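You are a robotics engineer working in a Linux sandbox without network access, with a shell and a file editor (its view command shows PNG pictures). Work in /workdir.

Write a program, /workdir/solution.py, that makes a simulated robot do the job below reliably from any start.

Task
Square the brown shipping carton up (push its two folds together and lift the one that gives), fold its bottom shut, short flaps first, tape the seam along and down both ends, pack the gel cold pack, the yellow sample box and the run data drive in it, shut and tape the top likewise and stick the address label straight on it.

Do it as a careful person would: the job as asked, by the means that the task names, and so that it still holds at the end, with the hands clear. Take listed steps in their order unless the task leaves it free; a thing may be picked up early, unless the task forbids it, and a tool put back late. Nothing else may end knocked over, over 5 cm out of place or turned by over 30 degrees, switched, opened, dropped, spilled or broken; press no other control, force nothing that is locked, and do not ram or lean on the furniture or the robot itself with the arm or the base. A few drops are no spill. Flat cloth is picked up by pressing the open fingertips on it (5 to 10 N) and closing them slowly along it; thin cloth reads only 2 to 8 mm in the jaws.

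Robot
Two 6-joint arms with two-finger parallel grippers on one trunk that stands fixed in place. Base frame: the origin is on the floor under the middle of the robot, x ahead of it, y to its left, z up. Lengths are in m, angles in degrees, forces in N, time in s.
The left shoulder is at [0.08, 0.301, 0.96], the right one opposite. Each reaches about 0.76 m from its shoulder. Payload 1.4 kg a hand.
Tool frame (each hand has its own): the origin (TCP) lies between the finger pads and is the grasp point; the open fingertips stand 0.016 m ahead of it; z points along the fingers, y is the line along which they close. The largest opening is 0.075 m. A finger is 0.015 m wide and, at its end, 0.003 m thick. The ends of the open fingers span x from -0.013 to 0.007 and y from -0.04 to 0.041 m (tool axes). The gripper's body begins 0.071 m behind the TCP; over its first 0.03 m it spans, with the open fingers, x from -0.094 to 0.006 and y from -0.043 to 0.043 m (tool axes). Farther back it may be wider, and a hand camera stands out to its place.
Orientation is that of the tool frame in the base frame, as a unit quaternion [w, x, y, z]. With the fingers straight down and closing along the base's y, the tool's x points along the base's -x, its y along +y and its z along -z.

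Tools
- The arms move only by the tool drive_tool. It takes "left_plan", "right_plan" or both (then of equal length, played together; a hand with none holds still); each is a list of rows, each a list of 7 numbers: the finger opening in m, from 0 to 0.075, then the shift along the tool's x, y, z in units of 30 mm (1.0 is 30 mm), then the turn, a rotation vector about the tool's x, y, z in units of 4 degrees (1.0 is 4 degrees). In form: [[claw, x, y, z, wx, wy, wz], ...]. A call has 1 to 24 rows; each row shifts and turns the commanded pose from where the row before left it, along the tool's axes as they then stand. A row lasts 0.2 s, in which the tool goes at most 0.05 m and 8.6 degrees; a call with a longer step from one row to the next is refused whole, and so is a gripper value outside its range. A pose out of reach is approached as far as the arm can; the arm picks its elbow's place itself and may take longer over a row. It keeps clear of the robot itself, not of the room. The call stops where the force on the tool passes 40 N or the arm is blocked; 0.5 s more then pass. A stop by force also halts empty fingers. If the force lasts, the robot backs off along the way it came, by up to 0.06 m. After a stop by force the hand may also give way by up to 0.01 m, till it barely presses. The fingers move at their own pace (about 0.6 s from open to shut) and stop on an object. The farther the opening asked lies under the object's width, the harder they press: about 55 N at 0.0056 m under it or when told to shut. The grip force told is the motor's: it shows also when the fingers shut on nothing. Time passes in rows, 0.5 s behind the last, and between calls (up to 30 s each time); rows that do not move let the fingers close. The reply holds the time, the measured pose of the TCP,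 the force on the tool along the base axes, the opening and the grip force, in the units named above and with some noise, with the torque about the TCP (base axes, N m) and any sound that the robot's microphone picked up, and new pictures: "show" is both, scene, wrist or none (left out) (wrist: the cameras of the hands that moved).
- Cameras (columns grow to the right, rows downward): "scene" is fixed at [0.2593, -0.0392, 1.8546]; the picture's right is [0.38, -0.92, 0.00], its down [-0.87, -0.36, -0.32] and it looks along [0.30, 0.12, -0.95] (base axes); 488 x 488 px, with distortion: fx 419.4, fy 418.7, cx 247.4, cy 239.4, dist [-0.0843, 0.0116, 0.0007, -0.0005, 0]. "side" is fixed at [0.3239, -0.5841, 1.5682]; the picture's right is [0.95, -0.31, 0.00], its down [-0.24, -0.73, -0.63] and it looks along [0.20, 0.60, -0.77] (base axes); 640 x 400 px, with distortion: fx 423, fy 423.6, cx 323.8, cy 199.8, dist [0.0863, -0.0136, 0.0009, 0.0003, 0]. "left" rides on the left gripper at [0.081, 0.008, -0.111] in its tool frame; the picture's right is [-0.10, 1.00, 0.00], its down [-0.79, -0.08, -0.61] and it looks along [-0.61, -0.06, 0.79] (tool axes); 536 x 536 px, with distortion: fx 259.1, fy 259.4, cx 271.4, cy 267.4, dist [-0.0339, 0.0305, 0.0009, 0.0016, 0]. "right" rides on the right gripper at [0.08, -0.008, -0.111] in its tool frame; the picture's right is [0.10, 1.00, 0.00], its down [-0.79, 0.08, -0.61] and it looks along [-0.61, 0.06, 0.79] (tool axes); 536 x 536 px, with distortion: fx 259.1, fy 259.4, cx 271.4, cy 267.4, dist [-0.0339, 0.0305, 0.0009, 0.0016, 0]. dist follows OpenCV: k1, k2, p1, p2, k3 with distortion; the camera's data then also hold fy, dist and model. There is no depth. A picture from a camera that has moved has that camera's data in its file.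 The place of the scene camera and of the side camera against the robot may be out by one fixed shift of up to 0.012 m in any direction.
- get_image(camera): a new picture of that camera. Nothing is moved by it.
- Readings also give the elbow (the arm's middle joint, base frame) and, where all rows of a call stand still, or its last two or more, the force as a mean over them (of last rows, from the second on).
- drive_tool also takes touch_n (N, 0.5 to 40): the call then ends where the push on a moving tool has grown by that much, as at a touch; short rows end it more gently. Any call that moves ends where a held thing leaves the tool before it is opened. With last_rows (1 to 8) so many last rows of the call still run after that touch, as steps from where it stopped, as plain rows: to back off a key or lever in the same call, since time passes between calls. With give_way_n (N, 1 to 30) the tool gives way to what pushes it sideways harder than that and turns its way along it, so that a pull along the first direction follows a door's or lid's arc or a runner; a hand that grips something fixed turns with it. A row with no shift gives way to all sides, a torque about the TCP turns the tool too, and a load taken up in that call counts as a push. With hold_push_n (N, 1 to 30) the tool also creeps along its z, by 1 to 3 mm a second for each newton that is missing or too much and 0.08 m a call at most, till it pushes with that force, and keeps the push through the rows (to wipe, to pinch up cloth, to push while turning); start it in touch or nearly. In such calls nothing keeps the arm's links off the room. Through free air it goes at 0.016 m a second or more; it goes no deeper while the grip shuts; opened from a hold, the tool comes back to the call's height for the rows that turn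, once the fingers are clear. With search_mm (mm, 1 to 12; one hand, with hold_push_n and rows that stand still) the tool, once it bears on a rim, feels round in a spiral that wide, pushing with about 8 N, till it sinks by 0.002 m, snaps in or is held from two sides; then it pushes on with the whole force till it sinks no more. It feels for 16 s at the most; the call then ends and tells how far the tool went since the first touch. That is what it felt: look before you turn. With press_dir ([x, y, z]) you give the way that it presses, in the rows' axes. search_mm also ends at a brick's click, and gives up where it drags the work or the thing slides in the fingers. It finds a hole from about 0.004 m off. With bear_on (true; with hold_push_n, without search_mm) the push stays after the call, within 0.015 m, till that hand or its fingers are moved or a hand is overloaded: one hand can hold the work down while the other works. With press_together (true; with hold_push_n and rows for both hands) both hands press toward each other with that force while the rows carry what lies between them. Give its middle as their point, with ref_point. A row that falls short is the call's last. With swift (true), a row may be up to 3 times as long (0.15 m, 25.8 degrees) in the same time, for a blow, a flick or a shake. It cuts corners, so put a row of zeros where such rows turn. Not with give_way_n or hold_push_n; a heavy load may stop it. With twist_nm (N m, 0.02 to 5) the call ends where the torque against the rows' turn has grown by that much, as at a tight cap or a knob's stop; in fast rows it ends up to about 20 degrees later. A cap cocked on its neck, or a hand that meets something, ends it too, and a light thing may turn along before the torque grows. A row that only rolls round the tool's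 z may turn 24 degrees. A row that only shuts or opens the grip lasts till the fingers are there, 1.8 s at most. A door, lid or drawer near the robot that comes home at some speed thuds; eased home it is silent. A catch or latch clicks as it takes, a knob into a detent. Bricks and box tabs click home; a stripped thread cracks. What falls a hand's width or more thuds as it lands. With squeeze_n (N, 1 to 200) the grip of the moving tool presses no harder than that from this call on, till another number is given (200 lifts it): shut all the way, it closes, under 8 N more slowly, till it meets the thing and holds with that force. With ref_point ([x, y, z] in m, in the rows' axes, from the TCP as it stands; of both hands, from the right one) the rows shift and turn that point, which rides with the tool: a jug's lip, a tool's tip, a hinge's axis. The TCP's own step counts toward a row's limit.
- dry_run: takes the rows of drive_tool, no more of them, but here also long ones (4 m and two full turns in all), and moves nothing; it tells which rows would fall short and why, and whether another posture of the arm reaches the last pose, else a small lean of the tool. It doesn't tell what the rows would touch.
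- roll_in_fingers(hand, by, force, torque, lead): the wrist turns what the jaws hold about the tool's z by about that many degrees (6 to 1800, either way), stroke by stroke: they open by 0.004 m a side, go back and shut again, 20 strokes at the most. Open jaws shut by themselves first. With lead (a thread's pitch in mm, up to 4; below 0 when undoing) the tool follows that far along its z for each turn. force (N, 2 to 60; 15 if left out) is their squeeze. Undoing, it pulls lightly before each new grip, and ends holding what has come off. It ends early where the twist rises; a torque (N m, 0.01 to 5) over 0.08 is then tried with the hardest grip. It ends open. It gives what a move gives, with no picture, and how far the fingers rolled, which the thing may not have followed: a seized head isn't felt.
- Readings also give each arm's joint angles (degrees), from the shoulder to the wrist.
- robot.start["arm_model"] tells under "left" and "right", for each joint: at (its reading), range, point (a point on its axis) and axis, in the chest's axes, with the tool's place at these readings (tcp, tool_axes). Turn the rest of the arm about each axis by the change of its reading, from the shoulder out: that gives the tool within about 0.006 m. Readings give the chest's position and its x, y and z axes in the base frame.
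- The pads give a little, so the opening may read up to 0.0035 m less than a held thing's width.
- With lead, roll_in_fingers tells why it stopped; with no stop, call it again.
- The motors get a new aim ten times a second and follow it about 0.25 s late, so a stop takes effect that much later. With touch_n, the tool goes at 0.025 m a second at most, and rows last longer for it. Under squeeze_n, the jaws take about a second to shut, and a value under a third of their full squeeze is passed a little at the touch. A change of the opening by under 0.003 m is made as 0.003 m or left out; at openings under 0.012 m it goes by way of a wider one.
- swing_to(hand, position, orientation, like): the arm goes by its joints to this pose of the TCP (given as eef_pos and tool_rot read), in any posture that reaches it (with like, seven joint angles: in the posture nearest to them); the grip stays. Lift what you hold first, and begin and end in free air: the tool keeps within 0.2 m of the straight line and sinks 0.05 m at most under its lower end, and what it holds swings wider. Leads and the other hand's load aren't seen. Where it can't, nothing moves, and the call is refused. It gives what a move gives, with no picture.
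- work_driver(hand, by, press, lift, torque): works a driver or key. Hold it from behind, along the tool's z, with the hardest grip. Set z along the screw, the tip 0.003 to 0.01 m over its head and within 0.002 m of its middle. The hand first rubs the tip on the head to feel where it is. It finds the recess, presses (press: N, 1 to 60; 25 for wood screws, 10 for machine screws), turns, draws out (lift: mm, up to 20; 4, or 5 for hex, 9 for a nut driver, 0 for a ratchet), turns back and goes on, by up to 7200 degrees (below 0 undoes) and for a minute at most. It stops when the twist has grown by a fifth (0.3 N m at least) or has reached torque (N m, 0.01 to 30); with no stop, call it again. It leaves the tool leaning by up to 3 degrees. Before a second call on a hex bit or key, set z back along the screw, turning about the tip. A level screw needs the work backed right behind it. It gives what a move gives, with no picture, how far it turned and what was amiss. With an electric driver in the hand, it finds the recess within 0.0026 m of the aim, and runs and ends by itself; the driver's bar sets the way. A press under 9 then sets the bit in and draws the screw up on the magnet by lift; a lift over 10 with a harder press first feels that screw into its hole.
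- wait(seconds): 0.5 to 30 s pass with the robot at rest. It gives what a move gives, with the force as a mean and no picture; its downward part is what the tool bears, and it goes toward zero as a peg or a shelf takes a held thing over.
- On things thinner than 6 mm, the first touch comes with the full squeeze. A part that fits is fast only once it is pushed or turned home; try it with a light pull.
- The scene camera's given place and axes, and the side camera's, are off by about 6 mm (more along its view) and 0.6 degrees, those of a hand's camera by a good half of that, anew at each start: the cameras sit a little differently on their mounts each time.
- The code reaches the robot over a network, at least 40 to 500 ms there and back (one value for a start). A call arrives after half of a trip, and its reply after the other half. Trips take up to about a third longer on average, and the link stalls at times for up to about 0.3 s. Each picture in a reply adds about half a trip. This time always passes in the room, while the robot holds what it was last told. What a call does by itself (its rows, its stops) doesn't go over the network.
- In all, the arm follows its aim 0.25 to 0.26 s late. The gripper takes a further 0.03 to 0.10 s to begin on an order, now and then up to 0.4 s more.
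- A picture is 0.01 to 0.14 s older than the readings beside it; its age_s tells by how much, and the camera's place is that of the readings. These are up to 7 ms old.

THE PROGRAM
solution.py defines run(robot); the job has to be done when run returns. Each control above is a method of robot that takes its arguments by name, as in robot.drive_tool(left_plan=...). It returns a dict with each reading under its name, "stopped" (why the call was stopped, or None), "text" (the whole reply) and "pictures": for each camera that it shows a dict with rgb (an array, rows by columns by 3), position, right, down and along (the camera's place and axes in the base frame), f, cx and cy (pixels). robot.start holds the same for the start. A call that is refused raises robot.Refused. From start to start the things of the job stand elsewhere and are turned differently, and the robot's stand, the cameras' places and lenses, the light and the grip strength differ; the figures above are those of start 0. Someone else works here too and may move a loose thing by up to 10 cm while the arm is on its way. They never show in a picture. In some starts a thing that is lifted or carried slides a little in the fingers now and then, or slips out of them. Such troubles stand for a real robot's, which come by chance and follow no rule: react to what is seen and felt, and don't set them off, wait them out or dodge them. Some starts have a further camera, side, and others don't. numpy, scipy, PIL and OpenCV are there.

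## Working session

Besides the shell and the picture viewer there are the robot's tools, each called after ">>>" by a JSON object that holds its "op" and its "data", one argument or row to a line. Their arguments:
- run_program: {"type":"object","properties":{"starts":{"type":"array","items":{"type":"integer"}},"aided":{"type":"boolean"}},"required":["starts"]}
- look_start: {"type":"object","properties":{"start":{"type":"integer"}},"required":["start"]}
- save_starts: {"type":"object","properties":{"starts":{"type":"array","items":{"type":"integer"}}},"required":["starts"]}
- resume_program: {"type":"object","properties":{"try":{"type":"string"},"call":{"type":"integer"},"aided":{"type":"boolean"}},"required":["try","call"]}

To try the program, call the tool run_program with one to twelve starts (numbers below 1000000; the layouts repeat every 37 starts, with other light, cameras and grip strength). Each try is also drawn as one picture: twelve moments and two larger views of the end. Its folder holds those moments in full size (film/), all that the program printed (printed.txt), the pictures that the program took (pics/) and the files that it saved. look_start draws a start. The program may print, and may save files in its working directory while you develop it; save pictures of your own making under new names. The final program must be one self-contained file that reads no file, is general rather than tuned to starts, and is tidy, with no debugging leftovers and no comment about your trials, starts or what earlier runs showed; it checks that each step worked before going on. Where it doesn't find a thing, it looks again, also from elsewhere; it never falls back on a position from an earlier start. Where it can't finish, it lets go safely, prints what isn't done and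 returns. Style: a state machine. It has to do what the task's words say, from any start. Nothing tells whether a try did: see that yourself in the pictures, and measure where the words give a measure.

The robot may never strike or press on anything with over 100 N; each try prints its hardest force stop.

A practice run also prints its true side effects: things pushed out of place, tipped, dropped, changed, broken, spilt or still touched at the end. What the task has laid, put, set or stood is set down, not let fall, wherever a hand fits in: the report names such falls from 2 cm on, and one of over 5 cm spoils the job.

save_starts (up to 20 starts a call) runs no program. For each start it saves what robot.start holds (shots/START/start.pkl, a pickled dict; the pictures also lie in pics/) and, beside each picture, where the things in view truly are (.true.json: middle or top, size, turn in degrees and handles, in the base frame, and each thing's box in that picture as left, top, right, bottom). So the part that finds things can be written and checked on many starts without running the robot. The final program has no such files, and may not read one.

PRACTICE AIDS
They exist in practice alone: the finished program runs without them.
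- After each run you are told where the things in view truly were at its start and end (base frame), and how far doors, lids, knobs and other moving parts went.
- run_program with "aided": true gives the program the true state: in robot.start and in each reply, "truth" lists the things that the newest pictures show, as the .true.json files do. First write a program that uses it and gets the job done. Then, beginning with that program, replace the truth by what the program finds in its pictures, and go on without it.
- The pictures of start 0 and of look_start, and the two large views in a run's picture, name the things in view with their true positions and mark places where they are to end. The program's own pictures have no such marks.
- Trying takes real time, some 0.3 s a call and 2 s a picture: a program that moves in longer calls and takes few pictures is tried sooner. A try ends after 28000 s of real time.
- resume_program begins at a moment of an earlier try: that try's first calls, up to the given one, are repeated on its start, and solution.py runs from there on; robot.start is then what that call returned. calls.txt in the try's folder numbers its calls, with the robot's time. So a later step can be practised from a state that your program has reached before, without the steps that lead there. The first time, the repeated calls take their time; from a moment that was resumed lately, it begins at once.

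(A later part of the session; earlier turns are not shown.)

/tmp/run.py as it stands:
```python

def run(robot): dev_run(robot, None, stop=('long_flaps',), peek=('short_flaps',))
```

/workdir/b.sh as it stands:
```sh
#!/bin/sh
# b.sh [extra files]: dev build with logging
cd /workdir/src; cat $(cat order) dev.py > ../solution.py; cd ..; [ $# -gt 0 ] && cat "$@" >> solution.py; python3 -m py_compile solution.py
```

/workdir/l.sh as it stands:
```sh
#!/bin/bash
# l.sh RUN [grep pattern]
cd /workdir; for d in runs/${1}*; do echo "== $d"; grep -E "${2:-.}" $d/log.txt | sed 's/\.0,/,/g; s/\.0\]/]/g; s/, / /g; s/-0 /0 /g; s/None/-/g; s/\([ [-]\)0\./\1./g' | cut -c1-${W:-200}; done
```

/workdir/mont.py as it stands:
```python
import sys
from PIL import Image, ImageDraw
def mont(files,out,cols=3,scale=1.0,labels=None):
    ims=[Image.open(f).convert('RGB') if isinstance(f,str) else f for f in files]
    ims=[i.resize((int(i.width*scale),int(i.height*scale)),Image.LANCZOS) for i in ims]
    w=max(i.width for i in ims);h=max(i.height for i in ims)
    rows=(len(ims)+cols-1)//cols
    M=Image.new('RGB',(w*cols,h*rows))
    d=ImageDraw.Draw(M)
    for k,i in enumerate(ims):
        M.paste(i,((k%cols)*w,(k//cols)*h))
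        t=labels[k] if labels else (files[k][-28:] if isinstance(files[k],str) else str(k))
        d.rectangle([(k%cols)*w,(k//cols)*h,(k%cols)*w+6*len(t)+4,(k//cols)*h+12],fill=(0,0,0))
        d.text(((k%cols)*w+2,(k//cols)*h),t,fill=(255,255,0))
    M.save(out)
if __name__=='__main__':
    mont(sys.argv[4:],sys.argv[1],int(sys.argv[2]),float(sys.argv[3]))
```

```bash
cd /workdir; W=170 ./l.sh 058 '!!|>>|SEE|folded|flat to|END'
```

```text
== runs/058_start1
  >>#28 ["right hand out of reach approached as far as the arm can: row 11 (row 11: the arm would meet the robot's body; short by .003 m and 2.0 degrees)"]
flat to [.464 .142 6.184] [.41 .14 20] .922
SEE p30 Tube [.404 .14 20.987] [4] .54 | front [.407 .14 21] wall 2
SEE p30 Tube [.404 .14 20.989] [4] .55 | front [.407 .14 21] wall 2
  >>#76 ['stopped in row 14 (left hand): the force on the tool passed its limit at 46 N (the readings are from after the stop); the commanded pose is now the measured one
  >>#77 ['stopped in row 8 (left hand): the force on the tool passed its limit at 49 N (the readings are from after the stop); the commanded pose is now the measured one'
SEE p38 Tube [.414 .154 21.033] [16] .25 | front [.455 .04 24] wall 13
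SEE p38 Tube [.452 .044 24.056] [16] .56 | front [.455 .04 24] wall 13
flat to [.452 .044 24.056] [.41 .14 20] .922
SEE p46 Tube [.401 .146 21.499] [4] .54 | front [.403 .146 21] wall 2 b [0 1 0 0]
SEE p46 Tube [.401 .145 21.501] [4] .55 | front [.403 .146 21] wall 2 b [0 1 0 0]
SEE p54 Tube [.421 .136 17.801] [4] .53 | front [.423 .136 18] wall 2 b [0 1 0 0]
SEE p54 Tube [.421 .137 17.794] [4] .53 | front [.423 .136 18] wall 2 b [0 1 0 0]
  >>#130 ['stopped in row 14 (left hand): the force on the tool passed its limit at 73 N (the readings are from after the stop); the commanded pose is now the measured on
  >>#131 ['stopped in row 7 (left hand): the force on the tool passed its limit at 60 N (the readings are from after the stop); the commanded pose is now the measured one
SEE p62 Tube [.426 .158 17.871] [17] .27 | front [.461 .04 21] wall 16
SEE p62 Tube [.46 .041 20.408] [18] .56 | front [.461 .04 21] wall 16
flat to [.46 .041 20.408] [.41 .14 20] .922
SEE p70 Tube [.399 .148 21.201] [4] .54 | front [.402 .148 21] wall 2 b [0 1 0 0]
SEE p70 Tube [.399 .148 21.193] [4] .56 | front [.402 .148 21] wall 2 b [0 1 0 0]
SEE p78 Tube [.419 .137 18.655] [4] .53 | front [.421 .137 19] wall 2 b [0 1 0 0]
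SEE p78 Tube [.419 .137 18.618] [4] .51 | front [.421 .137 19] wall 2 b [0 1 0 0]
  >>#176 ['stopped in row 6 (right hand): the arm was blocked (hand on something outside); the commanded pose is now the measured one']
  >>#177 ['stopped in row 19 (right hand): the arm was blocked (hand on something outside); the commanded pose is now the measured one']
SEE p86 Tube [.472 -.008 17.267] [28] .64 | front [.474 -.009 18] wall 26
SEE p86 Tube [.472 -.008 17.424] [28] .66 | front [.474 -.009 18] wall 26
flat to [.472 -.008 17.424] [.41 .14 20] .922
!! again the carton has been moved
SEE p94 Tube [.475 .021 22.289] [24] .61 | front [.476 .02 23] wall 22 b [0 0 1 0]
SEE p94 Tube [.475 .021 22.304] [24] .62 | front [.476 .02 23] wall 22 b [0 0 1 0]
flat to [.475 .021 22.304] [.41 .14 20] .922
!! END ~~~~~^^
END square #204 real 665
== runs/058_start2
flat to [.495 .124 -1.756] [.45 .15 8] .563
SEE p30 Tube [.453 .149 8.917] [3] .86 | front [.453 .147 9] wall 2
  >>#72 ['stopped in row 14 (left hand): the force on the tool passed its limit at 54 N (the readings are from after the stop); the commanded pose is now the measured one
  >>#73 ['stopped in row 9 (left hand): the force on the tool passed its limit at 40 N (the readings are from after the stop); the commanded pose is now the measured one'
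SEE p38 Tube [.475 .06 10.797] [28] .83 | front [.476 .061 10] wall 26
flat to [.475 .06 10.797] [.45 .15 8] .563
!! again the carton has been moved
SEE p46 Tube [.485 .106 11.529] [21] .84 | front [.486 .106 11] wall 20
flat to [.485 .106 11.529] [.45 .15 8] .563
!! END ~~~~~^^
END square #92 real 271
== runs/058_start4
  >>#28 ["right hand out of reach approached as far as the arm can: row 7 (row 7: the arm would meet the robot's body; short by .006 m and 1.0 degrees)"]
!! find leaflet p20 [.686 .187 -4.35] err [0 22 -2] .76 .36 True
flat to [.412 .069 35.286] [.4 .09 24] .855
SEE p30 Tube [.403 .092 24.527] [3] .84 | front [.404 .09 25] wall 2
  >>#75 ['stopped in row 13 (left hand): the force on the tool passed its limit at 49 N (the readings are from after the stop); the commanded pose is now the measured one
  >>#76 ['stopped in row 8 (left hand): the force on the tool passed its limit at 49 N (the readings are from after the stop); the commanded pose is now the measured one'
SEE p38 Tube [.44 0 19.051] [15] .82 | front [.441 -.001 19] wall 14
flat to [.44 0 19.051] [.43 .08 20] .83
SEE p46 Tube [.427 .088 20.152] [3] .89 | front [.428 .086 20] wall 2
  >>#116 ['stopped in row 14 (left hand): the force on the tool passed its limit at 48 N (the readings are from after the stop); the commanded pose is now the measured on
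  >>#117 ['stopped in row 9 (left hand): the force on the tool passed its limit at 50 N (the readings are from after the stop); the commanded pose is now the measured one
SEE p54 Tube [.455 .001 16.03] [16] .83 | front [.457 -.001 16] wall 14 b [0 1 0 0]
flat to [.455 .001 16.03] [.45 .08 16] .808
SEE p62 Tube [.448 .09 15.966] [4] .9 | front [.449 .089 16] wall 2
SEE p70 Tube [.451 .088 15.782] [9] .87 | front [.451 .087 16] wall 7
flat to [.451 .088 15.782] [.45 .09 16] .913
SEE p78 Tube [.451 .083 14.916] [8] .88 | front [.452 .082 15] wall 6
flat to [.451 .083 14.916] [.45 .08 16] .808
SEE p86 Tube [.454 .073 13.941] [7] .88 | front [.454 .072 14] wall 6
flat to [.454 .073 13.941] [.45 .08 16] .808
SEE p94 Tube [.454 .073 14.153] [7] .86 | front [.454 .072 14] wall 6
SEE p102 Tube [.454 .073 14.144] [7] .86 | front [.454 .072 14] wall 6
SEE p110 Tube [.454 .073 14.101] [7] .86 | front [.454 .072 14] wall 6
SEE p118 Tube [.45 .08 11.744] [8] .89 | front [.451 .08 12] wall 7
flat to [.45 .08 11.744] [.45 .09 12] 1.0
SEE p126 Tube [.452 .067 10.866] [4] .78 | front [.454 .069 11] wall 2
flat to [.452 .067 10.866] [.45 .09 12] 1.0
SEE p134 Tube [.457 .081 7.79] [4] .83 | front [.458 .08 8] wall 2
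SEE p142 Tube [.457 .08 7.901] [4] .83 | front [.458 .08 8] wall 2
SEE p150 Tube [.455 .083 8.949] [4] .83 | front [.456 .082 9] wall 2
SEE p158 Tube [.446 .133 14.635] [3] .86 | front [.448 .132 15] wall 2
!! END Traceback (most recent call last):
END square #359 real 1321
== runs/058_start7
flat to [.468 .108 -17.102] [.5 .14 -16] .789
SEE p30 Tube [.502 .138 -16.915] [4] .82 | front [.499 .137 -17] wall 2
SEE p38 Tube [.45 -.012 -17.973] [52] .91 | front [.448 -.009 -18] wall 51
SEE p46 Tube [.459 .004 -13.933] [90] .9 | front [.456 .004 -14] wall 90
SEE p54 Inverted [.426 .001 -9.788] [0 1 2 1] .81 | in [.424 .006 .921 -9] tilt 90 wall 88 t [0 0 1 -]
   folded l [9 86 22] [0 8 -6] r [3 -94 4] [0 -5 -2] p59 in [.428 .008 .923 -10] tilt 90 wall 87 b [126 156 0 0] t [0 0 - 4]
SEE p63 Inverted [.425 -.002 -9.86] [1 80 5 82] .81 | in [.425 .005 .921 -9] tilt 90 wall 88 b [75 95 0 0]
END long_flaps #158 real 534
== runs/058_start9
flat to [.453 -.013 -1.379] [.45 0 8] .375
SEE p30 Tube [.444 -.003 8.528] [3] .86 | front [.441 -.002 9] wall 2
  >>#75 ['stopped in row 15 (left hand): the force on the tool passed its limit at 40 N (the readings are from after the stop); the commanded pose is now the measured one
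  >>#76 ['stopped in row 8 (left hand): the force on the tool passed its limit at 42 N (the readings are from after the stop); the commanded pose is now the measured one'
SEE p38 Tube [.479 -.121 8.181] [32] .49 | front [.475 -.11 7] wall 24 b [0 1 0 0] t [0 - 1 -]
SEE p38 Tube [.479 -.121 8.1] [28] .53 | front [.475 -.11 7] wall 24 b [0 1 0 0] t [0 - 1 -]
flat to [.479 -.121 8.1] [.45 0 8] .375
!! END ~~~~~^^
END square #85 real 276
```

```bash
cd /workdir && wc -l src/*.py && cat d.sh l.sh m.sh
```

```text
  124 src/bench.py
   86 src/cam.py
   89 src/carton.py
   72 src/dev.py
   89 src/eyes.py
   87 src/job.py
  191 src/kin.py
  236 src/rig.py
  110 src/room.py
  115 src/see.py
  259 src/shaper.py
  190 src/taper.py
   92 src/things.py
  116 src/touch.py
   29 src/x1.py
 1885 total
#!/bin/bash
# d.sh [-r RUN@CALL] "python kwargs for dev_run"
cd /workdir; S=None
if [ "$1" = -r ]; then S=$(python3 -c "
import glob,zlib,base64;r,n='$2'.split('@');print(repr(base64.b64encode(zlib.compress(open(sorted(glob.glob('runs/%s*/s%04d_*.pk'%(r,int(n))),key=__import__('os').path.getmtime)[-1],'rb').read())).decode()))"); shift 2; fi
printf '\ndef run(robot): dev_run(robot, %s, %s)\n' "$S" "$1" > /tmp/run.py; ./b.sh $2 /tmp/run.py
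#!/bin/bash
# l.sh RUN [grep pattern]
cd /workdir; for d in runs/${1}*; do echo "== $d"; grep -E "${2:-.}" $d/log.txt | sed 's/\.0,/,/g; s/\.0\]/]/g; s/, / /g; s/-0 /0 /g; s/None/-/g; s/\([ [-]\)0\./\1./g' | cut -c1-${W:-200}; done
#!/bin/bash
# m.sh run cols scale ids...   (ids: numbers of my own pictures, or a camera name for all of it)
cd /workdir; d=$(ls -d runs/$1*); c=$2; s=$3; shift 3; f=""
for i in "$@"; do if [[ $i =~ ^[0-9]+$ ]]; then f="$f $(ls $d/p$(printf %03d $i)_*.png)"; else f="$f $(ls $d/p[0-9]*_$i.png)"; fi; done
python3 mont.py v/a.png $c $s $f
```

```bash
cd /workdir && cat src/shaper.py
```

```text
def stations(headings):
    return grid(np.arange(0.33, 0.57, 0.01), np.arange(-0.14, 0.27, 0.01), headings)


def needs(value, what):
    log('rating', what, value) #D
    if value < -0.3:
        raise GiveUp("the arms can't reach to " + what)


class Mover:
    """Moves the carton between two fingertips."""

    def __init__(self, bench):
        self.bench, self.arms = bench, bench.arms

    def plan(self, grips, goal, lift=0.0, land=0.0, carton=None):
        """Rating of a move to a spot by way of a lift, and each hand's pose with its push at a share of the way."""
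        carton = carton or self.bench.carton

        def touch(side, share, height):
            (point, normal), way = grips[side], share * (goal - carton.spot)
            F = moved(carton._replace(spot=carton.spot + way).frame, height * UP)
            blocks = [(F @ pose(point - END * normal), (0.3, 2 * END, 0.3))] if land else carton.blocks(F)
            return Touch(apply(F, point), F[:3, :3] @ normal, blocks, rz(way[2]))

        R, value = attitudes(self.arms, both(lambda side: [touch(side, 0, 0).off(0.025), touch(side, 0, 0), touch(side, 0.5, lift),
                                                           touch(side, 1, land), touch(side, 1, land).off(0.025)]), cornered)
        return value, lambda side, share, height, push=0.0, gap=0.0: touch(side, share, height).off(gap).pressed(R[side], push, 0.6 * (height > 0))

    def convey(self, grips, goal, push, lift=0.0, land=0.0):
        """With a height to land at, the carton is given time to swing round the fingertips."""
        arms, (value, hand) = self.arms, self.plan(grips, goal, lift, land)
        needs(value, "move the carton")
        arms.claw = both(lambda side: 0.0)
        self.bench.approach(both(lambda side: hand(side, 0, 0, gap=0.03)[0]))
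        arms.settle(both(lambda side: hand(side, 0, 0, gap=0.014)[0]))
        arms.move(both(lambda side: [hand(side, 0, 0), hand(side, 0, 0, push)]), 0.008)
        arms.move(both(lambda side: [hand(side, share, lift, push) for share in np.linspace(0, 1, 6)]), 0.009, 3)
        self.bench.peek('conveyed') #D
        if land:
            arms.hold(2.5)
        if lift:
            arms.move(both(lambda side: hand(side, 1, land - 0.004, push)), 0.008)
        self.bench.peek('landed') #D
        arms.move(both(lambda side: [hand(side, 1, land), hand(side, 1, land, gap=0.03)]), 0.008)

    def station(self, rating, headings, limits=None, skip=()):
        """The spot, free and not far off, at which the standing carton is rated best."""
        spots = stations(headings)
        free = self.bench.floor_room(spots, around(plate(0.185, 0.255, 0), 6), 0.035, skip) / 0.015
        spots, free = spots[free > min(0, free.max() - 0.5)], free[free > min(0, free.max() - 0.5)]
        costs = np.linalg.norm((spots - self.bench.carton.spot) / (1.5, 1.5, 400), axis=1)
        goal, value = best_spot(spots, free if limits is None else np.minimum(free, limits(spots)), costs, rating)
        log('station', goal, value) #D
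        return goal, value

    def bring(self, rating, headings, limits=None, skip=()):
        """Move the standing carton to a station unless it is nearly as well placed already."""
        goal, best = self.station(rating, headings, limits, skip)
        for _ in range(4):
            carton = self.bench.carton
            if rating(carton.spot) > min(best, 0.8) - 0.3 and apply(inv(self.bench.brink), carton.polygons())[..., 0].min() > -0.05:
                return
            self.hop(goal)
            self.bench.see_carton()

    def hop(self, goal):
        """Take the standing carton by its short or its long walls as far toward a spot as the arms can follow."""
        carton, lift = self.bench.carton, 0.015 if self.bench.carton.LEGS else 0.0
        hops = [(both(lambda side: on_wall(walls[side], 0.015)), carton.spot + share * (goal - carton.spot), share)
                for walls in (SHORT, LONG) for share in (1, 0.8, 0.6, 0.4, 0.2)]
        grips, goal, _ = max(hops, key=lambda hop: 3 * min(self.plan(*hop[:2], lift)[0], 0.5) + hop[2])
        self.convey(grips, goal, 6.5, lift)
        self.bench.note_carton(carton._replace(spot=goal))

    def swing(self, grips, lift, land, shape, rating):
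        """Lift the carton by its short walls so that it swings into another stance, and set it down at a station."""
        goal, _ = self.station(lambda x: min(rating(shape(x, (0,) * 4)), self.plan(grips, x, lift, land)[0]), range(-10, 41, 5))
        self.convey(grips, goal, 6, lift, land)
        self.bench.note_carton(shape(goal, (0,) * 4))


class Squarer:
    """Opens the flat carton into a square tube."""

    SHIFT = 0.16
    SQUEEZE = ((9, 0), (18, 0.003), (25, 0.006), (25, 0.014), (22, 0.024), (18, 0.04), (13, 0.06), (9, 0.09), (5, 0.12))
    DRAG = {"left": vec(-0.03, 0.05, 0.009), "right": vec(-0.03, -0.17, 0.011)}

    def __init__(self, bench):
        self.bench, self.arms = bench, bench.arms

    @staticmethod
    def finger(side, y, z, lean):
        return tip_at((0, y, z), rx(-SIGN[side] * lean) @ ry(172))

    def arc(self, side, angle):
        """The right hand turns its wall up while the left one pushes the carton along under it."""
        shift = np.interp(angle, (48, 110), (0, self.SHIFT))
        if side == "left":
            return self.finger(side, 0.125 - shift, 0.001, max(10, angle - 62))
        return self.finger(side, -0.121 - 0.16 * cos(angle) - shift, 0.16 * sin(angle), 0.4 * angle - 5)

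    def opened(self, x):
        return Tube(spot(on_table(x) @ pose((0, -self.SHIFT, 0))), (58,))

    def ratings(self, spots):
        """How well the hands get at both folds of the flat carton at each spot."""
        keys = {"left": [self.finger("left", 0.137, 0, 10), self.arc("left", 85), self.arc("left", 122)],
                "right": [self.finger("right", -0.307, 0, -5), self.arc("right", 55), self.arc("right", 122)]}
        values = [rate(self.bench.room, side, [frames(spots) @ T for T in keys[side]], 0.0, touch=(), skip=("table", "carton"))
                  for side in SIDES]
        free = self.bench.floor_room(spots, around(rectangle(-0.137, 0.137, -0.29, 0.12, 0), 8), 0.05)
        return np.min([*values, free / 0.015], 0)

    def make_room(self):
        spots, here = stations(range(-24, 25, 4)), self.bench.carton.spot
        goal, best = best_spot(spots, self.ratings(spots), np.linalg.norm((spots - here) / (0.8, 0.8, 200), axis=1),
                               lambda x: self.plan_bend(self.opened(x))[0])
        log('flat to', here, goal, best) #D
        for _ in range(3):
            here = self.bench.carton.spot
            if min(self.ratings(here[None])[0], self.plan_bend(self.opened(here))[0]) > min(best, 0.8) - 0.3:
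                return
            self.drag(Tube(goal, (2,)))

    def drag(self, goal):
        """Slide the flat carton under two fingertips."""
        arms = self.arms
        touches = both(lambda side: [flat.touch(self.DRAG[side], UP) for flat in (self.bench.carton, goal)])
        R, value = attitudes(arms, touches, end_on)
        needs(value, "move the flat carton")

        def stroke(side):
            start, end = (touch.pose(R[side]) for touch in touches[side])
            way = (end - start)[:3, 3] / (np.linalg.norm(end - start) + 0.003)
            end = moved(end, 0.008 * way)
            return [start, (start, -8 * UP), (start, 4 * way - 8 * UP), (end, 4 * way - 8 * UP), end, moved(end, 0.04 * UP)]

        arms.claw = both(lambda side: 0.0)
        self.bench.approach(both(lambda side: moved(stroke(side)[0], 0.04 * UP)))
        arms.move(both(stroke), 0.009)
        self.bench.note_carton(goal)
        self.bench.see_carton()

    def open(self, vigour):
        """Push the two folds together, lift the right one, and turn its wall past upright."""
        arms, F, flat = self.arms, self.bench.carton.frame, self.bench.carton

        def hand(side, T, inward=0.0, down=0.0):
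            return F @ T, F[:3, :3] @ vec(0, -SIGN[side] * inward, -down)

        def beside(z, down=0.0):
            return {"left": hand("left", self.finger("left", 0.135, z, 10), 0, down),
                    "right": hand("right", self.finger("right", -0.305, z, -5), 0, down)}

        arms.claw = both(lambda side: 0.0)
        self.bench.approach({side: T for side, (T, _) in beside(0.08).items()})
        arms.settle({side: T for side, (T, _) in beside(0.03).items()})
        arms.move(beside(0, 3), 0.006)
        for force, z in self.SQUEEZE:
            y = -0.123 - math.sqrt(0.17 ** 2 - (z + 0.006) ** 2)
            arms.move({"left": hand("left", self.finger("left", 0.123, 0, 10), 0.9 * force * vigour, 6),
                       "right": hand("right", self.finger("right", y, z, 200 * z - 5), force * vigour, -0.5 if z else 2)}, 0.01, 2)
            self.bench.peek((force, z), False) #D
        if np.linalg.norm(arms.point("left") - arms.point("right")) < 0.4:
            for angles in ((55, 70, 85, 100), (110, 122)):
                arms.move({"left": [hand("left", self.arc("left", a), 3, 1) for a in angles],
                           "right": [hand("right", self.arc("right", a), 2) for a in angles]}, 0.01, 4)
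                self.bench.peek(angles) #D
            back = [self.finger("right", -0.13 - 0.15 * cos(a) - self.SHIFT, 0.15 * sin(a), 44) for a in (105, 90, 70, 55)]
            arms.move({"right": [F @ T for T in (*back, self.finger("right", -0.43, 0.19, 30))]}, 0.012)
            arms.move({"left": [F @ self.finger("left", 0, 0.02, 55), F @ self.finger("left", 0.03, 0.12, 30)]})
            self.bench.note_carton(self.opened(flat.spot))
        else:
            arms.move({"right": [F @ self.finger("right", -0.288, 0.05, 5), F @ self.finger("right", -0.295, 0.005, -5)]}, 0.01)
            arms.move({side: [beside(0.01)[side], beside(0.08)[side]] for side in SIDES}, 0.012)
        return self.bench.see_carton(self.opened(flat.spot), flat, flat._replace(angles=(25,)))

    def plan_bend(self, tube):
        """The left hand pins the front wall by its flap; the right one pushes the right wall over."""
        def touch(side, angle):
            bent, normal = tube._replace(angles=(angle,)), vec(0, -sin(angle), -cos(angle))
            if side == "left":
                return bent.touch(vec(-0.117, 0.0, 0.004), UP)
            point = vec(0, -0.121 - 0.14 * cos(angle), 0.002 + 0.14 * sin(angle)) + 0.002 * normal
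            return bent.touch(point, normal, rot(tube.frame[:3, 0], -0.4 * (angle - 90)))

        start = tube.angles[0]
        R, value = attitudes(self.arms, both(lambda side: [touch(side, start).off(0.025), touch(side, start), touch(side, 135)]))
        return value, lambda side, angle, push=0.0, gap=0.0: touch(side, angle).off(gap).pressed(R[side], push)

    def bend(self):
        """Bend the walls' creases well past square, so that they spring back to it."""
        arms, start = self.arms, self.bench.carton.angles[0]
        value, hand = self.plan_bend(self.bench.carton)
        needs(value, "square the carton")
        arms.claw = both(lambda side: 0.0)
        self.bench.approach(both(lambda side: hand(side, start, gap=0.03)[0]))
        arms.settle({"left": hand("left", start, gap=0.015)[0]})
        arms.move({"left": [hand("left", start), hand("left", start, 10)]}, 0.01)
        arms.move({"right": [hand("right", angle, 3) for angle in np.linspace(start, 145, 7)]}, 0.012)
        arms.hold(np.interp(start, (70, 85), (4, 1.5)))
        self.bench.peek('bent') #D
        arms.move({"right": [hand("right", angle, gap=0.015) for angle in (135, 120, 105, 90, 75)]}, 0.015)
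        arms.move({"left": [hand("left", start), hand("left", start, gap=0.03)]}, 0.012)
        self.bench.note_carton(self.bench.carton._replace(angles=(85,)))
        return self.bench.see_carton()


class Folder:
    """Folds two opposite flaps at once, so that the pushes on the carton cancel."""

    SET = 0.585

    def __init__(self, bench):
        self.bench, self.arms = bench, bench.arms

    @staticmethod
    def folded(box, walls, angle):
        return box._replace(angles=[angle if k in walls.values() else a for k, a in enumerate(box.angles)])

    def plan(self, box, walls):
        def touch(side, angle):
            radius = np.interp(angle, (0, 30, 90, 130), (0.066, 0.063, 0.05 if walls is SHORT else 0.06, 0.05))
            turn = rot((box.frame @ hinge(walls[side]))[:3, 1], -0.4 * min(angle, 120))
            return self.folded(box, walls, angle).touch(*on_flap(walls[side], angle, radius), turn)

        angles, manner = ((0, 62, 100, 130), to_the_last) if walls is SHORT else ((0, 45, 90), anyhow)
        R, value = attitudes(self.arms, both(lambda side: [touch(side, 0).off(0.025)] + [touch(side, a) for a in angles]), manner)
        return max(value, 2.5 * value if walls is SHORT else value), lambda angle, gap=0.0: both(lambda side: touch(side, angle).off(gap).pose(R[side]))

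    def fold(self, walls, end):
        """Bend the flaps to an angle or till they resist. Gives the angle that both have reached."""
        arms, box = self.arms, self.bench.carton
        value, hands = self.plan(box, walls)
        needs(value, "fold the flaps")
        start = min(box.angles[k] for k in walls.values())
        arms.claw = both(lambda side: 0.0)
        self.bench.approach(hands(start, 0.03))
        arms.settle(hands(start, 0.012))
        for angle in np.linspace(start, end, 2 + int((end - start) / 12))[1:]:
            ways = both(lambda side: -box.frame[:3, :3] @ on_flap(walls[side], angle, 0)[1])
            if not any(max(arms.push(hands(angle), ways, 1, 16).values()) < within for within in (0.008, 0.008, 0.012, 0.018)):
                break
            self.bench.peek(round(angle), False) #D
        arms.push(hands(angle), ways, 1, 16)
        arms.hold(1.5)
        self.bench.peek('folded') #D
        tips = [apply(inv(box.frame @ hinge(k)), arms.point(side)) for side, k in walls.items()]
        reached = np.mean([heading((z, -x)) for x, _, z in tips]) + 5
        way = [hands(a, 0.005) for a in np.linspace(reached, self.SET * reached, 4)] + [hands(self.SET * reached, 0.035)]
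        arms.move(both(lambda side: [stage[side] for stage in way]))
        self.bench.note_carton(self.folded(box, walls, self.SET * reached))
        log('reached', reached) #D
        return reached
```

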